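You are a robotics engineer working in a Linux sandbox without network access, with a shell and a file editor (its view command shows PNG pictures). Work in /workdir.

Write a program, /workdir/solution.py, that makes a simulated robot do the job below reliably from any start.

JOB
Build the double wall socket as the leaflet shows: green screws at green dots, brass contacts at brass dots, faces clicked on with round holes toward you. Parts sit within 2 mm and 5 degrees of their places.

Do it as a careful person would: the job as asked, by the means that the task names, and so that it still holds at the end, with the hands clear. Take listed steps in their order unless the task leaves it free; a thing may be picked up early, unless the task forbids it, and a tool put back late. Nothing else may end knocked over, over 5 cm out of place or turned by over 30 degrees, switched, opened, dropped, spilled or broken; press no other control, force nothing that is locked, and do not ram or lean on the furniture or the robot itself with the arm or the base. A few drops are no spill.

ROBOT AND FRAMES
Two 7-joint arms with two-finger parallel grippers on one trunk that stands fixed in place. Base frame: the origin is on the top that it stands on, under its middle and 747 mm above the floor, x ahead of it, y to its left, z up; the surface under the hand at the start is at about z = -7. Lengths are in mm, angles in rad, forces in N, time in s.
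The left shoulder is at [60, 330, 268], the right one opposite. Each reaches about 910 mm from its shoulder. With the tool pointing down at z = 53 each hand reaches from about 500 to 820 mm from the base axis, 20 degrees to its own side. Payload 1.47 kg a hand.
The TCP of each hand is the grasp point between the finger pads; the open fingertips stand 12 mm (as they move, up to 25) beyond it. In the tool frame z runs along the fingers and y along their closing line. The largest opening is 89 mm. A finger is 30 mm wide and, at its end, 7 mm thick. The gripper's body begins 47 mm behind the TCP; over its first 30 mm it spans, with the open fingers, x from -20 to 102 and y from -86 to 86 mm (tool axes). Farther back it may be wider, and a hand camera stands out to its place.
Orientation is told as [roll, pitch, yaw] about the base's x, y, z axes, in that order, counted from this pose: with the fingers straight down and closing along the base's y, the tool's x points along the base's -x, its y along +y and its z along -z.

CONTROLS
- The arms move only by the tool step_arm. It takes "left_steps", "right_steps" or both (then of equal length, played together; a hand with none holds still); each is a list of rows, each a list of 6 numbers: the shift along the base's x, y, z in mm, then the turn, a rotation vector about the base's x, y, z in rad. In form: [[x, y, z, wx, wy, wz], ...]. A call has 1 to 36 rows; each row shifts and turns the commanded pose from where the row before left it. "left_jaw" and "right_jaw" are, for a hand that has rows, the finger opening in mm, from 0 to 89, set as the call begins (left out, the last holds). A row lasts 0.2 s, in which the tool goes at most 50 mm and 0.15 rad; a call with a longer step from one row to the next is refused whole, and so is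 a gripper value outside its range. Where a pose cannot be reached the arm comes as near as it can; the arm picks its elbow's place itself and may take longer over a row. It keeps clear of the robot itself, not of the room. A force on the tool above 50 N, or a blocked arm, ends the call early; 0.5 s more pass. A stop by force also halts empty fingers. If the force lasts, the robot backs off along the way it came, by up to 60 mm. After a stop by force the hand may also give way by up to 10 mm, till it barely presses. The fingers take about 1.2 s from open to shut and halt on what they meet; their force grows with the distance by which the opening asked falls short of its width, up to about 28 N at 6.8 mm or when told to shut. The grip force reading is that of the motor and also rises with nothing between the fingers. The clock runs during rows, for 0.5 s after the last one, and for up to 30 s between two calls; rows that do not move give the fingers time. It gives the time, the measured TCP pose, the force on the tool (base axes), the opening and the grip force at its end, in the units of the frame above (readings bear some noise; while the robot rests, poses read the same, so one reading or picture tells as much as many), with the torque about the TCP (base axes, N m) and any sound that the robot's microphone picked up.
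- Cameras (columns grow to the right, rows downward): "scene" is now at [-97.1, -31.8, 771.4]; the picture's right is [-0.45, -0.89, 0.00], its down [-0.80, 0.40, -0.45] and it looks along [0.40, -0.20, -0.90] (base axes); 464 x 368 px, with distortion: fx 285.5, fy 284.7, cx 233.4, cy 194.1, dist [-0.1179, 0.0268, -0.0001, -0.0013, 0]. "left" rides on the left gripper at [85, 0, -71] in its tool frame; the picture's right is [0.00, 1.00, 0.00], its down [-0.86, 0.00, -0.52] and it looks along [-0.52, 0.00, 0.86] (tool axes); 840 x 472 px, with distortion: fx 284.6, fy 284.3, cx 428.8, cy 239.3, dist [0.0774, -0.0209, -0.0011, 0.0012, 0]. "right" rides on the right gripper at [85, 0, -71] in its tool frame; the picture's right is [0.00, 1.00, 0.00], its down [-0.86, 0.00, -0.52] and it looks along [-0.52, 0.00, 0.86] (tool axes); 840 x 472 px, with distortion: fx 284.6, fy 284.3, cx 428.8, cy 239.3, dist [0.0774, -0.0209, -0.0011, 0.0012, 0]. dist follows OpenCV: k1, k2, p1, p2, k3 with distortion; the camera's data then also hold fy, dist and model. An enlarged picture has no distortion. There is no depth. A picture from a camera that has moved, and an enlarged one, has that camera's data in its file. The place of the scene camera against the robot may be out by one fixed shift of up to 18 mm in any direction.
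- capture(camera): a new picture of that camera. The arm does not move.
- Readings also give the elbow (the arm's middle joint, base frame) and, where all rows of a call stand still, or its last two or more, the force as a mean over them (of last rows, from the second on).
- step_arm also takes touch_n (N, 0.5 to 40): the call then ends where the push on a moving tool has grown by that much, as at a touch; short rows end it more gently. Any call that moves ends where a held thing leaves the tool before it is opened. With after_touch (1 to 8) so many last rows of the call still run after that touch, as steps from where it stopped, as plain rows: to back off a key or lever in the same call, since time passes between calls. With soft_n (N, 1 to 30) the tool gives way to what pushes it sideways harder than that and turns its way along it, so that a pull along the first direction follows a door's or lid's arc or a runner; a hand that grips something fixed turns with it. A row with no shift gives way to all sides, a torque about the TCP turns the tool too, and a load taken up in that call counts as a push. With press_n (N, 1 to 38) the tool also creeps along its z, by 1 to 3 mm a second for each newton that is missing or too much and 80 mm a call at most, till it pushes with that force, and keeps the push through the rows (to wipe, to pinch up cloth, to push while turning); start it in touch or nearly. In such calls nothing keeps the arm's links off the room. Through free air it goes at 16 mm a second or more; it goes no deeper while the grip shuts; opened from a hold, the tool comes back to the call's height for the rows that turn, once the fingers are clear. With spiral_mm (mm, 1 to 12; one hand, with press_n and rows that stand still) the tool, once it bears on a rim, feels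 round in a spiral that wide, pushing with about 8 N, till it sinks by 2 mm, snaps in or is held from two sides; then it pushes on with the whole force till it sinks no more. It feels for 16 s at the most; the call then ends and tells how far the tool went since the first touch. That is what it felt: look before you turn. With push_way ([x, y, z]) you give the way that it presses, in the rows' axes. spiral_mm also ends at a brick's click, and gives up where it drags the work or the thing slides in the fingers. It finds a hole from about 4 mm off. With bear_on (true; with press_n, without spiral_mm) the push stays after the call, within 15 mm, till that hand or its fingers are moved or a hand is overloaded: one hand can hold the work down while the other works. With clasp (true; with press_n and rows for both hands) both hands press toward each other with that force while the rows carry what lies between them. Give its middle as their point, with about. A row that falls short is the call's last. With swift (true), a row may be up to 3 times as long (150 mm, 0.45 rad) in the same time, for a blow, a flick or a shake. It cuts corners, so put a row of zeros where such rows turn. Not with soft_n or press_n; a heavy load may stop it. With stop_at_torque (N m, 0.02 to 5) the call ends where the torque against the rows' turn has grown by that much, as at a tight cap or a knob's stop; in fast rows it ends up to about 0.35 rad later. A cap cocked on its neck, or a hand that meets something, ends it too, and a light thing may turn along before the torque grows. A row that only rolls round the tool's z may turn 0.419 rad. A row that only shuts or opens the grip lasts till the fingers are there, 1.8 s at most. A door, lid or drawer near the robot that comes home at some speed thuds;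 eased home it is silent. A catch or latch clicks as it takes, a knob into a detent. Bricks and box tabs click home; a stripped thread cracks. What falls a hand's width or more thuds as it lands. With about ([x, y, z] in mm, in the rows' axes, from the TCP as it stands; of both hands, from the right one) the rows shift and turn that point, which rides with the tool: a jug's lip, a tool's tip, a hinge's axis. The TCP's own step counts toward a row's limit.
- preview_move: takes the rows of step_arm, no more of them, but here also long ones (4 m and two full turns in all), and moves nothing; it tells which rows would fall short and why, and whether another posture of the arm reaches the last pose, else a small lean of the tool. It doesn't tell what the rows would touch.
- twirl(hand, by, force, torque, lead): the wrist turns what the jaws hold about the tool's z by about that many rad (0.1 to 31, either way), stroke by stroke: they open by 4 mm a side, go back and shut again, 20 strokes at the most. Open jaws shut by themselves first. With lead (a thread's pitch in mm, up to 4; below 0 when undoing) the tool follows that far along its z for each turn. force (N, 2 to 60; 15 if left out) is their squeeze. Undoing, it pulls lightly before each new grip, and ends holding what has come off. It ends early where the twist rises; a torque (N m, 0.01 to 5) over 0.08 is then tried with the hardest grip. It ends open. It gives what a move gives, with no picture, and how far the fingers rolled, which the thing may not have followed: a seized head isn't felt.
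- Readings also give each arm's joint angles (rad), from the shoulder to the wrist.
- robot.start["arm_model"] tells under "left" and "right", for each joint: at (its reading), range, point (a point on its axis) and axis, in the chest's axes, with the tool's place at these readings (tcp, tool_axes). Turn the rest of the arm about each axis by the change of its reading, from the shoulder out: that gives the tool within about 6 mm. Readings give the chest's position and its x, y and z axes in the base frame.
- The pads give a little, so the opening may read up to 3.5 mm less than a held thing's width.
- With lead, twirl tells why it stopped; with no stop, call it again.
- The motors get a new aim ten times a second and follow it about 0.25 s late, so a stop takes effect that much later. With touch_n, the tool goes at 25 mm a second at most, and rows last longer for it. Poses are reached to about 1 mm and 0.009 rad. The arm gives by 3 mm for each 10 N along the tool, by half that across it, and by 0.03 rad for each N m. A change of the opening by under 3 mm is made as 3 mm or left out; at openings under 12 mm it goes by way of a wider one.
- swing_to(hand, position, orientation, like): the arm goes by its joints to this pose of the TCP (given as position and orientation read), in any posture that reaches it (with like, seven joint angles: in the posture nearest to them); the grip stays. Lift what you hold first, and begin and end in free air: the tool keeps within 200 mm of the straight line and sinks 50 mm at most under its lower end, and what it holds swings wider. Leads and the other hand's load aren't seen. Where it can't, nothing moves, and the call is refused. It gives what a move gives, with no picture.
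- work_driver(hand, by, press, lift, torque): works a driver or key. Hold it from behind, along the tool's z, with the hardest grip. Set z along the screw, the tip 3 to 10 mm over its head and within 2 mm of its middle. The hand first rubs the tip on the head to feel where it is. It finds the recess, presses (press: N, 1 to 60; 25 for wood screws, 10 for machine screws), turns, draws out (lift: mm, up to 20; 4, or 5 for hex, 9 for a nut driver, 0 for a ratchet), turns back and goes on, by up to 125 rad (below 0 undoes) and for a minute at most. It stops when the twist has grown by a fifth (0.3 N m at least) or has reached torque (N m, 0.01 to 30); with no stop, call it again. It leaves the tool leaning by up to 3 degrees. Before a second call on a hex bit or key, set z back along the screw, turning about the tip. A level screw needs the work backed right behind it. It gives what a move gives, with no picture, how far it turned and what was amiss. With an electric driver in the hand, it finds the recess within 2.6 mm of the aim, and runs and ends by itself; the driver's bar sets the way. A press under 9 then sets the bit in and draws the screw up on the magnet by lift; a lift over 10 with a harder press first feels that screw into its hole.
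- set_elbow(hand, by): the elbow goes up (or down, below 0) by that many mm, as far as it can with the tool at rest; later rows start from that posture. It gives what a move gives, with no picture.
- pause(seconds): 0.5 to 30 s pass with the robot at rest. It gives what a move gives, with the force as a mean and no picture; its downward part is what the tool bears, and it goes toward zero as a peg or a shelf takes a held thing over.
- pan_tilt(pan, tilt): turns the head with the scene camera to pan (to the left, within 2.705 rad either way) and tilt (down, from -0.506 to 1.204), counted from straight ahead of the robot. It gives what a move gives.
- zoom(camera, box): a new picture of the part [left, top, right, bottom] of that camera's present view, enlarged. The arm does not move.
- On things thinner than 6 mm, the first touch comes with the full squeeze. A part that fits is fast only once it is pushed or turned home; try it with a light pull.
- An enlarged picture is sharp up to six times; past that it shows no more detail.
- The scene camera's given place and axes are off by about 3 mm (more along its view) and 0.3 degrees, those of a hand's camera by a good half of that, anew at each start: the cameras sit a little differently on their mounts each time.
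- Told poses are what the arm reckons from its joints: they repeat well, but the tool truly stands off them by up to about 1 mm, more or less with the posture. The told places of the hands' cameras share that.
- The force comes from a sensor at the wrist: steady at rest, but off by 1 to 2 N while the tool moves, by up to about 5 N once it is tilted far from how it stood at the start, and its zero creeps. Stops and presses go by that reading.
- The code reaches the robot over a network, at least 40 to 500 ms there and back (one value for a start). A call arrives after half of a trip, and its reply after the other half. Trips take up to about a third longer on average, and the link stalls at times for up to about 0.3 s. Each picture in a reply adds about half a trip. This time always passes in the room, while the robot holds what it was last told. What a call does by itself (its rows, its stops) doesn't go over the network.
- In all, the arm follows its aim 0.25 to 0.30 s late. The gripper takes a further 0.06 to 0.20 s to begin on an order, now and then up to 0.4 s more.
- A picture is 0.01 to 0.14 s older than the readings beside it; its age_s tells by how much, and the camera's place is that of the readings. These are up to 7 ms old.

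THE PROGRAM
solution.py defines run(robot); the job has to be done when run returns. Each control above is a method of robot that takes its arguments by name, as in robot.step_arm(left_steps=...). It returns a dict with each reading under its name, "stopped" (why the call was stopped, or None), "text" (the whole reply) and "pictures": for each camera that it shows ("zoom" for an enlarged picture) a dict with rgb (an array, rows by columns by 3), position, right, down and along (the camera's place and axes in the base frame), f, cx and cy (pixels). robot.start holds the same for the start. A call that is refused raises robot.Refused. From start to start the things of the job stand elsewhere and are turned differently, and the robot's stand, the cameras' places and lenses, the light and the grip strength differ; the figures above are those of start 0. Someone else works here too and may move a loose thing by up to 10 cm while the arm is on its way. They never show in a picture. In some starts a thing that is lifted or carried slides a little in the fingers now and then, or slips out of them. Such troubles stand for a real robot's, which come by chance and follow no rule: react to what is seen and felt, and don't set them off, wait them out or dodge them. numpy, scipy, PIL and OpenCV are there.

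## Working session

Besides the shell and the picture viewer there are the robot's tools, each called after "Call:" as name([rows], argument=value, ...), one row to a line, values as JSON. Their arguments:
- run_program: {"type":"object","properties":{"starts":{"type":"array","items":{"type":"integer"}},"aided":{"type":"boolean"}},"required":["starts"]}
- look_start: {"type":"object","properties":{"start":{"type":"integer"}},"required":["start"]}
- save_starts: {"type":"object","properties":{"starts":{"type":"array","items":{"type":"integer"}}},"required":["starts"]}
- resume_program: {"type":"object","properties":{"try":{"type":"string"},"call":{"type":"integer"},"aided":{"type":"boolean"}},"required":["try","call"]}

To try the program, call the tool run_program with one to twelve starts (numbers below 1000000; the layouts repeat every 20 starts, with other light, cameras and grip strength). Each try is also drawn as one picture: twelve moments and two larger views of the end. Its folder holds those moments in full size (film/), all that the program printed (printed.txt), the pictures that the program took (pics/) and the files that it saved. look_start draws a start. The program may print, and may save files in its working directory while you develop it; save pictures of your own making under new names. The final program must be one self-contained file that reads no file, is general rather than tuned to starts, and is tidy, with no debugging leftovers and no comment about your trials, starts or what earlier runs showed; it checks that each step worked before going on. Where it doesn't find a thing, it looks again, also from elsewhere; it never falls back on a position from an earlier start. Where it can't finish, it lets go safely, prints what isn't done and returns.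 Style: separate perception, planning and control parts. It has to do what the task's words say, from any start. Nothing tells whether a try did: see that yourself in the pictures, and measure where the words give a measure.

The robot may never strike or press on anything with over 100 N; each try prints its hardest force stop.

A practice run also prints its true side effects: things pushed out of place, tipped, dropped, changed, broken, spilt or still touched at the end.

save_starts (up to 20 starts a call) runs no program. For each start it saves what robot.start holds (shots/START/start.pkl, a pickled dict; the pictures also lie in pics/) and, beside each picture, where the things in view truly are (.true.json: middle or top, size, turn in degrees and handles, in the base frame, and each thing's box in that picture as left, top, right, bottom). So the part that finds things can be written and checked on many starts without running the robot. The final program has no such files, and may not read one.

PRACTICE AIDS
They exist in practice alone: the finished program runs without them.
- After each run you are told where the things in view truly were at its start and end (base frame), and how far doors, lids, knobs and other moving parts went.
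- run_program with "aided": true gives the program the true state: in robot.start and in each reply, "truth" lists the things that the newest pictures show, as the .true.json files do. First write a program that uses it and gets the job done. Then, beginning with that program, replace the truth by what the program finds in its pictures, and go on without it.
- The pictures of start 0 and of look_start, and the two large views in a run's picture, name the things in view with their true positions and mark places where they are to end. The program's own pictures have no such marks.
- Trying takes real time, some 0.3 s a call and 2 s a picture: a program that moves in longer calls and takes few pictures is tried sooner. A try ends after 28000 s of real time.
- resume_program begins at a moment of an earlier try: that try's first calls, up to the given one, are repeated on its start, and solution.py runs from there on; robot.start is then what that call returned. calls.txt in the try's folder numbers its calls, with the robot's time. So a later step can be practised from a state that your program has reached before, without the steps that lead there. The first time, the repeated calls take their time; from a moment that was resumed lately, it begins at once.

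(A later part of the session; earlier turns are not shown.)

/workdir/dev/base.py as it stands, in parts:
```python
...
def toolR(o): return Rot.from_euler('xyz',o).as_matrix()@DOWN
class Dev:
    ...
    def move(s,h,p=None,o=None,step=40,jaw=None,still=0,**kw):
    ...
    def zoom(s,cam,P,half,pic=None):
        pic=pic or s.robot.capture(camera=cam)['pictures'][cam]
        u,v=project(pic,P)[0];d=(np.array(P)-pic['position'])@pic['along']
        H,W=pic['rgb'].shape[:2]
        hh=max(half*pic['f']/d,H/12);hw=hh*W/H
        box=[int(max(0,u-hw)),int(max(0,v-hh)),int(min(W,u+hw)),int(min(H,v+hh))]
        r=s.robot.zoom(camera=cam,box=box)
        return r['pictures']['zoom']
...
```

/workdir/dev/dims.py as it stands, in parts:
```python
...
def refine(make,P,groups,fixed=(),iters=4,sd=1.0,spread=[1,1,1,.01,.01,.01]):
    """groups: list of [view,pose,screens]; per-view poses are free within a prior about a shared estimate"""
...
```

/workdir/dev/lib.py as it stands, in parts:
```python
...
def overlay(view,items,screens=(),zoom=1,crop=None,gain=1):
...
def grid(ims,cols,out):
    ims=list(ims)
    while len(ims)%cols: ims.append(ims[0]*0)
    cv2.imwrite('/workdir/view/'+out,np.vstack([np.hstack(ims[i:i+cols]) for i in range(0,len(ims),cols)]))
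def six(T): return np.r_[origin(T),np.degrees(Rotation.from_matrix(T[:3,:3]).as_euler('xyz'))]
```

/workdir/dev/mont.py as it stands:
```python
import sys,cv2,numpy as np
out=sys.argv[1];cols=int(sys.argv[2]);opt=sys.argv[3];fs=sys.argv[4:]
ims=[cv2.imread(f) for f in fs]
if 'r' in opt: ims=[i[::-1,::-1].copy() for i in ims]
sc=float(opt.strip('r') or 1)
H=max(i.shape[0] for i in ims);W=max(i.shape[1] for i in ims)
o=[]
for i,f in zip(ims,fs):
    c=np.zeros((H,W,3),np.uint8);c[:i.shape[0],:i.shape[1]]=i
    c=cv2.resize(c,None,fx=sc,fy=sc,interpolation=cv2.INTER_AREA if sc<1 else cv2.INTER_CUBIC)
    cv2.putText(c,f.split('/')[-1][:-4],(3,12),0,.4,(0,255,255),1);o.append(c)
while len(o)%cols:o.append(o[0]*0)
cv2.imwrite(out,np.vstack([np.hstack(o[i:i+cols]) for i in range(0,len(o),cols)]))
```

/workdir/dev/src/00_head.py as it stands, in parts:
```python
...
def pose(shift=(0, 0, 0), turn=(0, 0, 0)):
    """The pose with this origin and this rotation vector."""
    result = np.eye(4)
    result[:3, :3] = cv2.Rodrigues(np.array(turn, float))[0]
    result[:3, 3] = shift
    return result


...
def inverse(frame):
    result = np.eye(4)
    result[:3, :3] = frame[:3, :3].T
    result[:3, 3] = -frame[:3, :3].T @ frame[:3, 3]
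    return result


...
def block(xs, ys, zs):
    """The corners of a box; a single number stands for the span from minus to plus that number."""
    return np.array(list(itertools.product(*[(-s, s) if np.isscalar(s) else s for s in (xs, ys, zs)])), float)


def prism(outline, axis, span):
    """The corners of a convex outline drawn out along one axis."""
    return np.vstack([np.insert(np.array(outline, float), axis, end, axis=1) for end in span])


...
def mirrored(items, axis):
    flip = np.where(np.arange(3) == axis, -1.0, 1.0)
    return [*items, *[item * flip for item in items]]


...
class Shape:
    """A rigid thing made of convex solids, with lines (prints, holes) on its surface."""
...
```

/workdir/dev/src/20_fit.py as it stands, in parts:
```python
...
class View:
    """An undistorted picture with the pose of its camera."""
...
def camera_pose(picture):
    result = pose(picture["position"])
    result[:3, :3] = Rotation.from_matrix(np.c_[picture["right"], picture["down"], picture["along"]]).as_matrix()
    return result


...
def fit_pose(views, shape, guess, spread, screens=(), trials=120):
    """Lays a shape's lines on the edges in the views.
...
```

View /workdir/view/a.png

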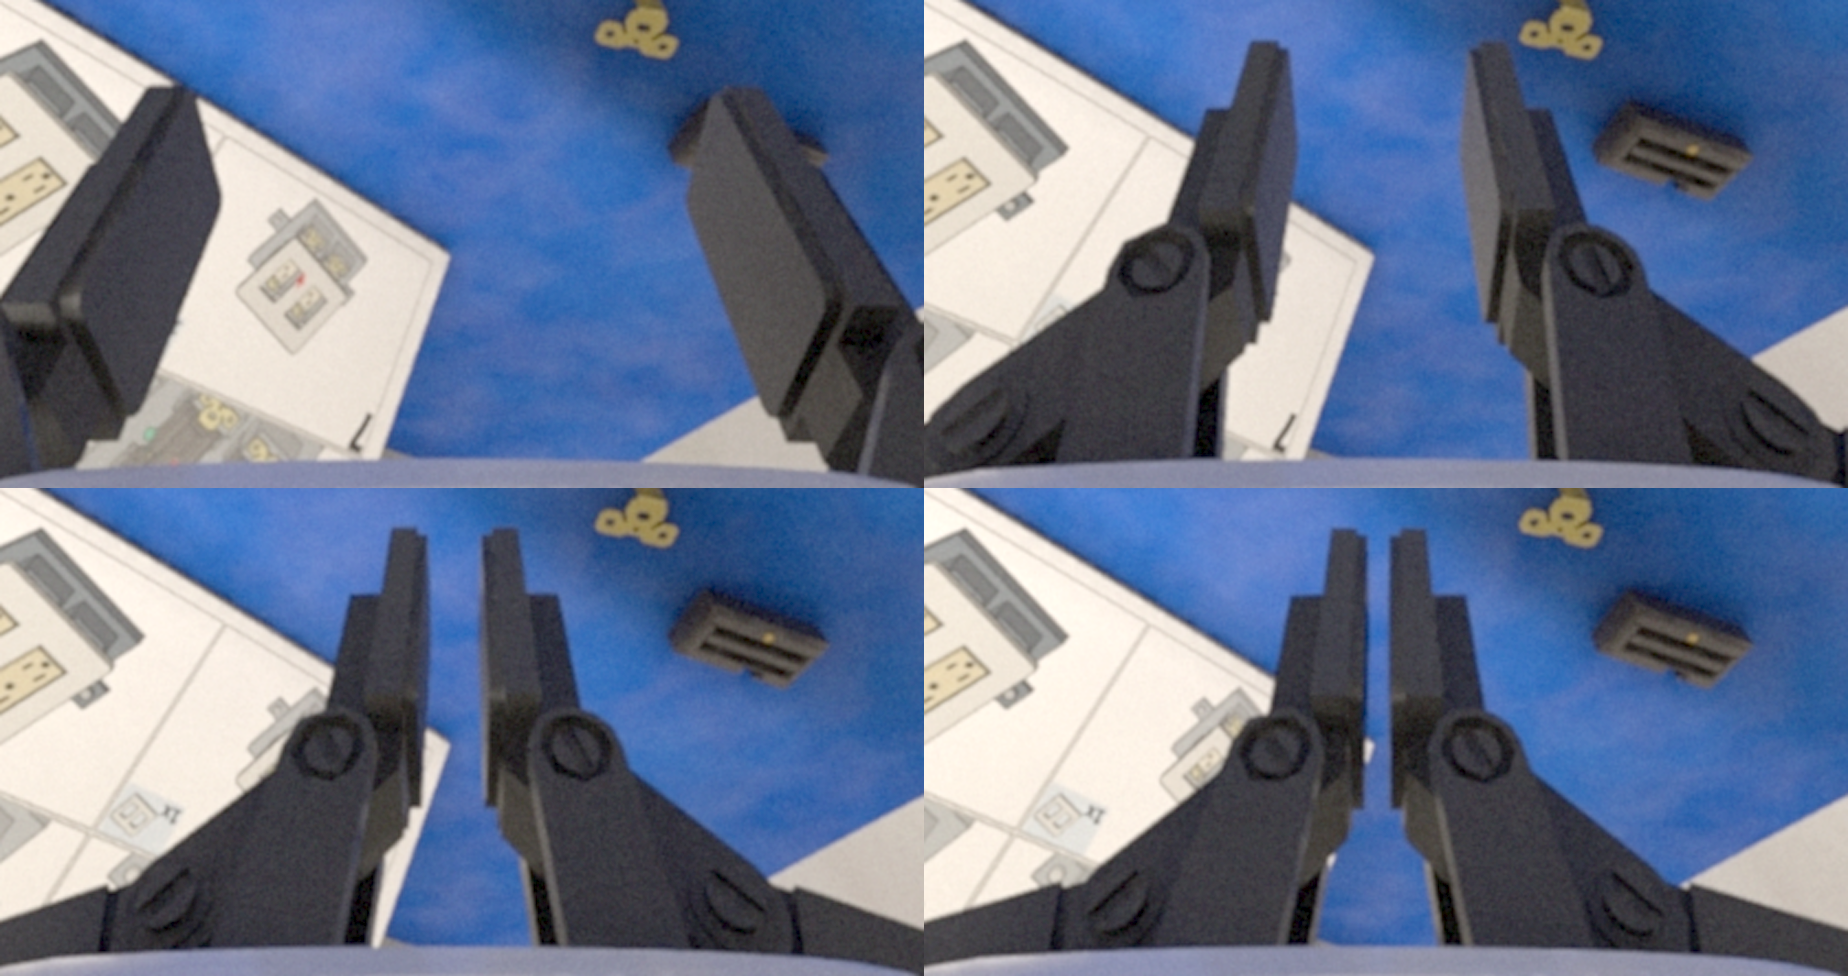

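```bash
cd /workdir/dev; cat > /tmp/t.py <<'E'
import sys;sys.path.insert(0,'/workdir/dev')
from dims import *
from base import toolR
D=pickle.load(open('metro_fixed.pkl','rb'));r=np.radians
J=[d for d in D if d['name']=='jaw']
def tip(o): return -29.7+np.sqrt(55**2-(o/2-8.93)**2)
def fing(p,o=88.8):
    def slab(w,z0,z1,y0,y1,r):
        k=.293*r;half=[(w,z0+r),(w-r,z0),(w,z1-r),(w-k,z1-k),(w-r,z1)]
        return prism(half+[(-a,b) for a,b in half],1,(y0,y1))
    s=[slab(p.pw,-p.pl,-p.pt,p.y0,p.y1,p.pr),slab(p.w,-p.l,0,p.y1,p.y2,p.r),block(p.sw,(p.y2,p.y3),(-60,-p.sz))]
    return Shape(mirrored([x+[0,o/2,tip(o)] for x in s],1))
P=dict(pw=15,pl=46,pt=.7,y0=0,y1=2,pr=3,w=16,l=47,y2=7,r=3,sw=7.5,y3=13,sz=14)
def und(pic,s=2.5):
    K=np.array([[pic['f'],0,pic['cx']],[0,pic['fy'],pic['cy']],[0,0,1]]);K2=np.array([[pic['f']*s,0,600],[0,pic['f']*s,-30],[0,0,1]])
    m=cv2.initUndistortRectifyMap(K,np.array(pic['dist']),None,K2,(1200,520),cv2.CV_32FC1)
    return dict(rgb=cv2.remap(pic['rgb'],*m,cv2.INTER_CUBIC),f=K2[0,0],cx=600,cy=-30)
def tv(d):
    T=pose(d['p']);T[:3,:3]=toolR(d['o']);return View(und(d['pic']),inverse(T)@camera_pose(d['pic']))
G=[[tv(J[0]),np.eye(4),()]]
for d in D:
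    if d['name'] in('jig',) and d['hand']=='left':
        T=pose(d['p']);T[:3,:3]=toolR(d['o']);G.append([View(d['pic'],inverse(T)@camera_pose(d['pic'])),np.eye(4),()])
P,sh=refine(fing,P,G[:4],('y0',),6,spread=[1,1,1,.002,.002,.002])
ims=[]
for k in (0,3,6,7):
    v=tv(J[k]);sh=fing(NS(**P),J[k]['open']);f=fit_pose([v],sh,np.eye(4),[1,1,1,.002,.002,.002]);print(six(f.pose),f.support)
    ims.append(overlay(v,[(sh,G[0][3].pose)],gain=2.5)[:,100:1100])
grid(ims,2,'a.png')
E
python3 /tmp/t.py
```

```text
{'pw': 14.55, 'pl': 47.0, 'pt': 1.39, 'y0': 0.0, 'y1': 2.75, 'pr': 2.57, 'w': 14.61, 'l': 47.13, 'y2': 7.7, 'r': 2.04, 'sw': 7.56, 'y3': 12.91, 'sz': 14.0}
support [0.27 0.58 0.67 0.6 ]
 mean [0.27 0.07 0.67 0.02 0.   0.01] sd [0.03 0.17 0.09 0.03 0.   0.02]
[ 0.3  -0.    0.5   0.07 -0.   -0.01] 0.2915940293166552
[ 0.53 -0.02  0.23 -0.    0.    0.02] 0.16487774714972603
[ 0.69 -0.04  0.09  0.    0.    0.04] 0.14904589492524734
[ 0.77 -0.03  0.12 -0.01  0.   -0.01] 0.16829387494393078
```

View /workdir/view/a.png

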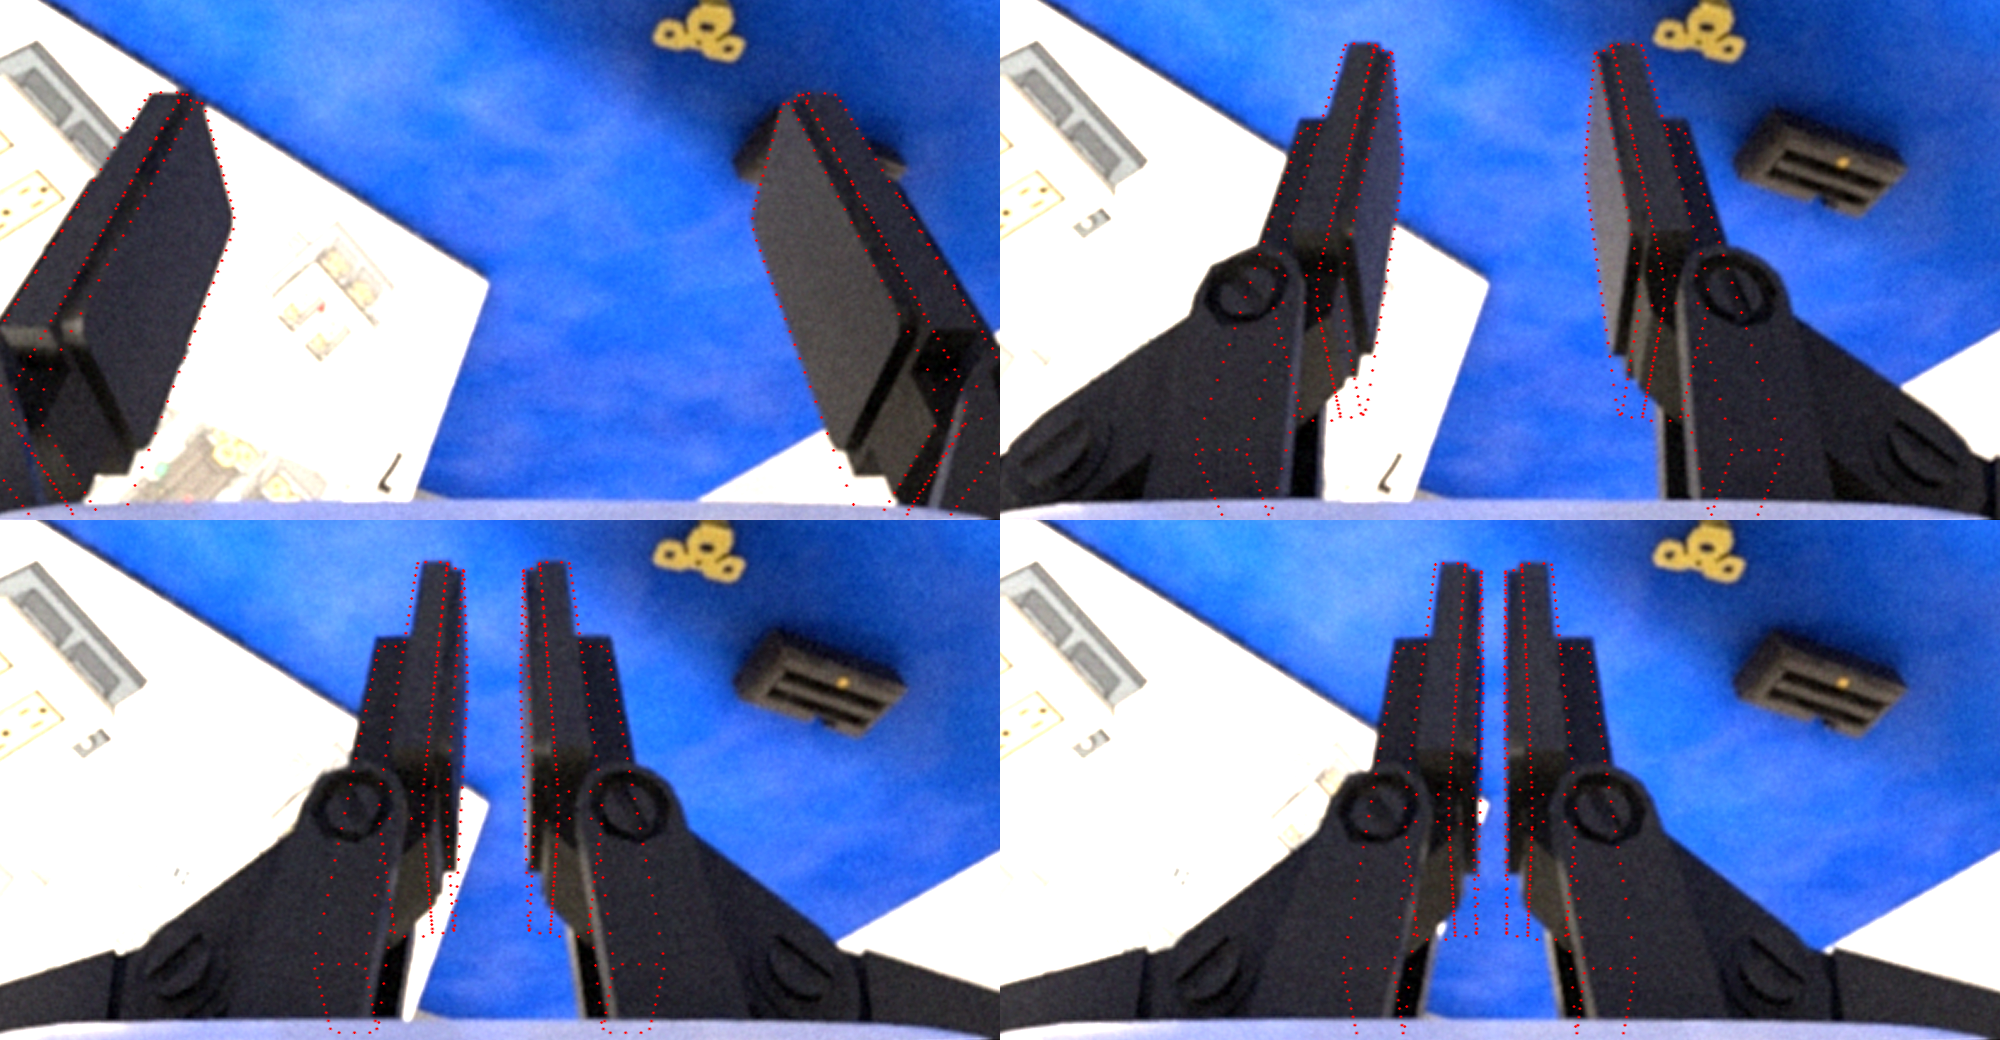

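```bash
cd /workdir
cat dev/base.py dev/kin.py > solution.py; cat >> solution.py <<'E'
import sys
def tip(o): return -29.7+np.sqrt(55**2-(o/2-8.93)**2)
def run(robot):
    out=sys.stdout;sys.stdout=open('log.txt','w')
    try: main(robot)
    finally: sys.stdout.close();sys.stdout=out
def main(robot):
    d=Dev(robot);data=[];h='left';r=np.radians
    def snap(name,box=[300,200,560,346]):
        z=robot.zoom(camera=h,box=box)['pictures']['zoom'];r=d.r
        data.append(dict(hand=h,name=name,pic=z,p=r[h+'_position'],o=r[h+'_orientation'],q=r[h+'_joint angles'],open=r[h+'_opening']))
    robot.swing_to(hand='right',position=[68,-730,350],orientation=[0,0,0],like=[-1.531,-0.26,-0.016,1.96,-0.005,1.443,1.597])
    d.move(h,[350,150,90],[0,0,0])
    for j in (89,60,34,10): d.move(h,jaw=j,still=4);snap('fing',[270,250,590,430])
    jy=r(-7.11);J=np.array([278.14,18.69,6.6]);RJ=Rot.from_euler('z',jy).as_matrix();T=-5.2
    def pp(name,P,yaw,g,w,seat,rel,flip=0,shut=0):
        print('=====',name)
        R=Rot.from_euler('z',yaw).as_matrix();p=np.array(P)+R@g+[0,0,tip(w)]
        d.move(h,[*p[:2],90],[0,0,yaw+flip],jaw=w+12);d.move(h,p+[0,0,22]);snap(name+' above');d.move(h,p+[0,0,4],step=3,touch_n=4);d.move(h,p,step=.5,touch_n=4)
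        d.move(h,jaw=shut);d.move(h,still=1);snap(name+' gripped');d.move(h,[*p[:2],90],step=15);snap(name+' lifted')
        q=J+RJ@(np.array(seat)+g)+[0,0,tip(w)]
        d.move(h,[*q[:2],90],[0,0,jy+flip]);d.move(h,q+[0,0,24],step=10);d.move(h,q+[0,0,20],step=.5);snap(name+' hover')
        for z in (14,8,4,1,-2):
            d.move(h,q+[0,0,max(z,rel)],step=.5,touch_n=4)
            if d.r['stopped'] or z<=rel:break
        print('left over',d.r[h+'_position']-q);snap(name+' down')
        if name=='face':
            for f in (8,16,24,32,38): d.move(h,still=4,press_n=f);print(d.r['text'].split('time_s')[0],d.r['text'].split('head pan')[1],d.r[h+'_position']-q)
        d.move(h,jaw=w+6);d.move(h,[*q[:2],80],step=10);d.move(h,jaw=70);snap(name+' done');print([t for t in d.r['truth'] if np.linalg.norm(np.array(t['centre'])-J)<60])
    pp('bracket',[307.81,238.49,T],r(191.79),[1,-11,2.2],10,[0,26,0],-2)
    pp('back',[390.24,342.47,T],r(95.37),[0,0,3],34,[0,26,1.5],-2)
    pp('brass',[229.65,-131.7,T+6],r(-7),[0,0,11],4,[0,26+5.4,5.4],2)
    pp('tin',[222.35,-191.3,T+6],r(-7),[0,0,11],4,[0,26-5.4,5.4],2)
    pp('face',[147.98,70.96,T],r(216.27),[0,0,3],34,[0,26,14.3],-2)
    pickle.dump(data,open('asm.pkl','wb'))
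E
```

```text
(no output)
```

Call:
run_program(starts=[8], aided=true)

```text
start 8: the program ran to its end; ended at 199 s after 133 calls; force stops 0; side effects: none; picture: runs/009_start8/film.png
truly, at the start (base frame, mm): socket bracket middle [197.0, 174.0, 5.0], turned -3.0 degrees; socket back middle [390.0, 343.0, 3.0], turned 95.0 degrees; tinned contact middle [222.0, -190.0, 10.0], turned -7.0 degrees; socket bracket middle [308.0, 239.0, 5.0], turned -168.0 degrees; socket back middle [391.0, 70.0, 3.0], turned -121.0 degrees; brass contact middle [226.0, -161.0, 10.0], turned -7.0 degrees; tinned contact middle [219.0, -220.0, 10.0], turned -7.0 degrees; wall plate middle [269.0, -321.0, -3.0], turned 154.0 degrees; socket face middle [51.0, -207.0, 4.0], turned -163.0 degrees; socket face middle [148.0, 71.0, 4.0], turned -144.0 degrees; leaflet middle [564.0, 28.0, 127.0], turned -107.0 degrees; zinc bracket middle [372.0, -446.0, 5.0], turned 7.0 degrees; zinc bracket middle [257.0, -447.0, 5.0], turned 80.0 degrees; zinc bracket middle [366.0, -535.0, 5.0], turned -179.0 degrees; zinc bracket middle [177.0, -449.0, 5.0], turned -86.0 degrees
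truly, at the end (base frame, mm): socket bracket middle [197.0, 174.0, 5.0], turned -3.0 degrees; socket back middle [390.0, 343.0, 3.0], turned 95.0 degrees; brass contact middle [230.0, -131.0, 10.0], turned -7.0 degrees; tinned contact middle [222.0, -190.0, 10.0], turned -7.0 degrees; socket bracket middle [308.0, 239.0, 5.0], turned -168.0 degrees; socket back middle [391.0, 70.0, 3.0], turned -121.0 degrees; brass contact middle [226.0, -161.0, 10.0], turned -7.0 degrees; tinned contact middle [219.0, -220.0, 10.0], turned -7.0 degrees; wall plate middle [269.0, -321.0, -3.0], turned 154.0 degrees; socket face middle [51.0, -207.0, 4.0], turned -163.0 degrees; socket face middle [148.0, 71.0, 4.0], turned -144.0 degrees; leaflet middle [564.0, 28.0, 127.0], turned -107.0 degrees; zinc bracket middle [332.0, -692.0, 5.0], turned -13.0 degrees; zinc bracket middle [311.0, -866.0, 5.0], turned 167.0 degrees
```

```bash
cd /workdir; R=$(ls -d runs/* | tail -1); sed 's/ q \[[^]]*\]//; s/left -> //; s/(left hand): the force on the tool changed.*got/touch/; s/ None \[\]//' $R/log.txt | cut -c1-330 | awk '/=====/{n=0} {n++; if(n==1||n==5||n==7||n==8||n>11)print}'; F=($R/pics/*zoom.png); python3 dev/mont.py view/a.png 6 r0.4 ${F[@]:4:30}
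```

```text
[350. 150.  90.] at [348.6, 150.4, 89.3] [0.0, -0.002, 0.0] F [-0.1, 0.0, 0.2] open 88.8 0.1
[350. 150.  90.] at [349.0, 150.5, 89.6] [0.0, -0.002, 0.0] F [-0.2, 0.1, 0.2] open 10.0 0.2
===== bracket
[304.6 249.1  22.2] at [324.5, 192.8, 63.7] [0.002, 0.013, -1.391] F [0.0, 0.0, 0.0] open 22.0 0.1
[304.6 249.1  22.2] at [324.5, 192.8, 63.7] [0.002, 0.013, -1.391] F [0.0, 0.1, 0.1] open 0.0 22.3
[304.6 249.1  90. ] at [324.9, 193.8, 131.2] [0.004, 0.013, -1.393] F [0.1, 0.2, 0.0] open 0.0 22.8
[281.   33.5  48. ] at [301.7, -22.9, 89.9] [0.002, 0.01, 1.417] F [0.0, 0.1, 0.4] open 0.0 23.2
[281.   33.5  42. ] at [301.9, -22.5, 83.7] [0.002, 0.009, 1.417] F [0.0, 0.1, 0.2] open 0.0 22.9
[281.   33.5  38. ] at [301.7, -22.8, 79.1] [0.002, 0.01, 1.417] F [0.1, 0.2, 0.3] open 0.0 22.9
[281.   33.5  35. ] at [301.8, -22.9, 77.0] [0.002, 0.01, 1.417] F [-0.1, 0.0, 0.3] open 0.0 22.7
[281.   33.5  32. ] at [301.8, -22.6, 73.5] [0.002, 0.009, 1.417] F [0.0, -0.1, 0.2] open 0.0 22.7
left over [ 20.81106961 -56.05088058  39.54058786]
[281.   33.5  32. ] at [301.8, -22.6, 73.5] [0.002, 0.01, 1.417] F [0.0, 0.0, 0.2] open 15.9 0.0
[281.   33.5  80. ] at [301.5, -22.9, 121.6] [0.002, 0.01, 1.417] F [-0.1, 0.0, 0.0] open 15.9 0.1
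[281.   33.5  80. ] at [301.7, -22.9, 121.3] [0.002, 0.009, 1.417] F [0.0, 0.1, 0.0] open 70.0 0.1
[]
===== back
[390.2 342.5  22.5] at [411.1, 286.7, 64.9] [0.004, 0.012, -3.077] F [0.1, 0.0, 0.1] open 46.0 0.0
[390.2 342.5  22.5] at [411.3, 286.6, 64.6] [0.004, 0.012, -3.077] F [0.0, 0.1, 0.1] open 0.0 21.6
[390.2 342.5  90. ] at [411.4, 286.3, 131.6] [0.003, 0.014, -3.077] F [0.0, 0.1, -0.1] open 0.0 21.4
[281.4  44.5  49.8] at [301.6, -11.1, 91.8] [0.005, 0.014, 1.421] F [-0.4, 0.1, 0.2] open 0.0 21.8
[281.4  44.5  43.8] at [301.8, -11.1, 86.0] [0.005, 0.014, 1.421] F [-0.2, 0.1, 0.3] open 0.0 21.5
[281.4  44.5  39.8] at [301.9, -11.3, 81.9] [0.003, 0.014, 1.421] F [-0.2, -0.1, 0.1] open 0.0 21.8
[281.4  44.5  36.8] at [302.1, -11.2, 79.2] [0.005, 0.014, 1.421] F [-0.1, -0.2, 0.3] open 0.0 21.9
[281.4  44.5  33.8] at [302.2, -11.1, 75.7] [0.005, 0.014, 1.421] F [-0.3, 0.0, 0.2] open 0.0 21.5
left over [ 20.84185859 -55.59006911  39.89526583]
[281.4  44.5  33.8] at [302.2, -11.1, 75.7] [0.005, 0.014, 1.421] F [-0.4, 0.0, 0.3] open 40.0 0.0
[281.4  44.5  80. ] at [302.3, -10.8, 121.7] [0.003, 0.014, 1.421] F [-0.3, -0.2, 0.1] open 40.0 0.1
[281.4  44.5  80. ] at [301.8, -10.8, 121.7] [0.003, 0.014, 1.421] F [-0.3, -0.1, 0.2] open 70.0 0.1
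[]
===== brass
[ 229.6 -131.7   36.7] at [250.3, -187.5, 79.5] [0.003, 0.01, 1.421] F [-0.2, -0.2, 0.3] open 16.4 0.2
[ 229.6 -131.7   36.7] at [250.4, -187.5, 78.5] [0.003, 0.01, 1.421] F [-0.3, -0.1, 0.4] open 0.0 20.6
[ 229.6 -131.7   90. ] at [249.7, -187.9, 132.6] [0.003, 0.01, 1.421] F [-0.3, -0.1, 0.3] open 0.0 20.1
[282.   49.8  61.9] at [302.7, -5.8, 104.2] [0.002, 0.011, 1.421] F [-0.1, 0.0, 0.3] open 0.0 19.8
[282.   49.8  55.9] at [303.1, -6.0, 97.4] [0.002, 0.011, 1.421] F [-0.1, -0.1, 0.2] open 0.0 20.4
[282.   49.8  51.9] at [302.7, -5.9, 94.0] [0.002, 0.011, 1.421] F [-0.3, -0.2, 0.3] open 0.0 20.4
[282.   49.8  49.9] at [302.6, -6.0, 92.0] [0.002, 0.011, 1.421] F [-0.2, -0.2, 0.3] open 0.0 20.5
left over [ 20.57347538 -55.848545    44.13833672]
[282.   49.8  49.9] at [302.6, -6.0, 92.0] [0.002, 0.011, 1.421] F [-0.2, -0.1, 0.2] open 10.0 0.0
[282.   49.8  80. ] at [302.6, -6.3, 121.3] [0.002, 0.012, 1.421] F [-0.3, -0.2, 0.1] open 10.0 0.0
[282.   49.8  80. ] at [302.9, -6.1, 121.8] [0.002, 0.012, 1.422] F [-0.2, -0.2, 0.2] open 69.6 0.1
[]
===== tin
[ 222.4 -191.3   36.7] at [243.2, -246.6, 78.2] [0.004, 0.011, 1.422] F [-0.2, -0.2, 0.2] open 15.9 0.1
[ 222.4 -191.3   36.7] at [243.2, -246.6, 78.2] [0.004, 0.011, 1.422] F [-0.3, -0.3, 0.2] open 0.0 22.0
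[ 222.4 -191.3   90. ] at [242.9, -246.7, 131.5] [0.002, 0.011, 1.422] F [-0.4, -0.2, 0.2] open 0.0 22.2
[280.7  39.1  61.9] at [301.4, -16.1, 103.9] [0.002, 0.011, 1.422] F [-0.3, -0.3, 0.3] open 0.0 22.1
[280.7  39.1  55.9] at [301.3, -16.1, 97.3] [0.002, 0.009, 1.422] F [0.0, -0.4, 0.1] open 0.0 21.7
[280.7  39.1  51.9] at [301.0, -16.3, 93.8] [0.002, 0.011, 1.422] F [-0.2, -0.3, 0.0] open 0.0 21.6
[280.7  39.1  49.9] at [301.3, -16.5, 91.2] [0.002, 0.011, 1.422] F [-0.2, -0.2, 0.0] open 0.0 21.8
left over [ 20.61024181 -55.63159322  43.33833672]
[280.7  39.1  49.9] at [301.4, -16.5, 91.2] [0.002, 0.011, 1.422] F [-0.3, -0.2, 0.1] open 10.0 0.1
[280.7  39.1  80. ] at [301.6, -16.2, 121.1] [0.002, 0.011, 1.422] F [-0.5, -0.3, 0.0] open 10.0 0.1
[280.7  39.1  80. ] at [301.7, -16.3, 121.3] [0.002, 0.011, 1.422] F [-0.3, -0.2, 0.0] open 70.4 0.1
[]
===== face
[148.   71.   22.5] at [168.2, 16.4, 65.3] [0.003, 0.009, -0.962] F [-0.2, -0.2, 0.2] open 46.4 0.0
[148.   71.   22.5] at [168.2, 16.3, 64.8] [0.003, 0.009, -0.962] F [-0.1, -0.3, 0.2] open 0.0 20.9
[148.  71.  90.] at [168.4, 16.2, 132.2] [0.001, 0.009, -0.962] F [0.0, 0.1, -0.3] open 0.0 20.4
[281.4  44.5  62.6] at [301.4, -10.5, 104.6] [0.005, 0.01, 1.423] F [-0.2, -0.3, 0.3] open 0.0 20.8
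[281.4  44.5  56.6] at [301.4, -11.3, 98.8] [0.005, 0.01, 1.423] F [-0.1, -0.2, 0.1] open 0.0 20.8
[281.4  44.5  52.6] at [301.5, -11.0, 95.5] [0.005, 0.01, 1.423] F [0.0, -0.2, 0.2] open 0.0 20.4
[281.4  44.5  49.6] at [301.5, -11.1, 92.2] [0.005, 0.01, 1.423] F [0.0, -0.2, 0.2] open 0.0 20.7
[281.4  44.5  46.6] at [301.6, -10.8, 89.0] [0.005, 0.008, 1.423] F [-0.1, -0.2, 0.3] open 0.0 20.3
left over [ 20.24185859 -55.29006911  40.39526583]
[281.4  44.5  46.6] at [301.6, -10.5, 72.9] [0.005, 0.008, 1.423] F [-0.2, -0.2, 0.5] open 0.0 20.4
 , tilt: [-0.031, 1.185] [ 20.24185859 -54.99006911  24.29526583]
[301.6 -10.5  72.9] at [302.0, -11.5, 42.9] [0.005, 0.008, 1.423] F [0.0, -0.2, 0.3] open 0.0 20.5
 , tilt: [-0.031, 1.185] [ 20.64185859 -55.99006911  -5.70473417]
[302.  -11.5  42.9] at [301.9, -11.6, 41.7] [-0.005, 0.012, 1.424] F [-5.9, 8.0, 22.4] open 0.0 20.8
 , tilt: [-0.031, 1.185] [ 20.54185859 -56.09006911  -6.90473417]
[301.9 -11.6  41.7] at [301.8, -11.5, 41.7] [-0.007, 0.014, 1.424] F [-8.9, 11.8, 32.3] open 0.0 20.6
 , tilt: [-0.031, 1.185] [ 20.44185859 -55.99006911  -6.90473417]
[301.8 -11.5  41.7] at [301.8, -11.5, 41.7] [-0.009, 0.014, 1.424] F [-10.1, 13.0, 35.8] open 0.0 20.5
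 , tilt: [-0.031, 1.185] [ 20.44185859 -55.99006911  -6.90473417]
[301.8 -11.5  41.7] at [301.8, -11.7, 42.3] [-0.009, 0.014, 1.424] F [-1.4, -0.4, 2.2] open 41.2 0.1
[281.4  44.5  80. ] at [280.4, 44.3, 68.3] [-0.003, 0.014, 1.423] F [0.0, -0.3, 0.1] open 40.0 0.0
[281.4  44.5  80. ] at [280.5, 44.2, 68.4] [-0.002, 0.014, 1.423] F [0.1, -0.2, 0.1] open 70.0 0.1
[]
```

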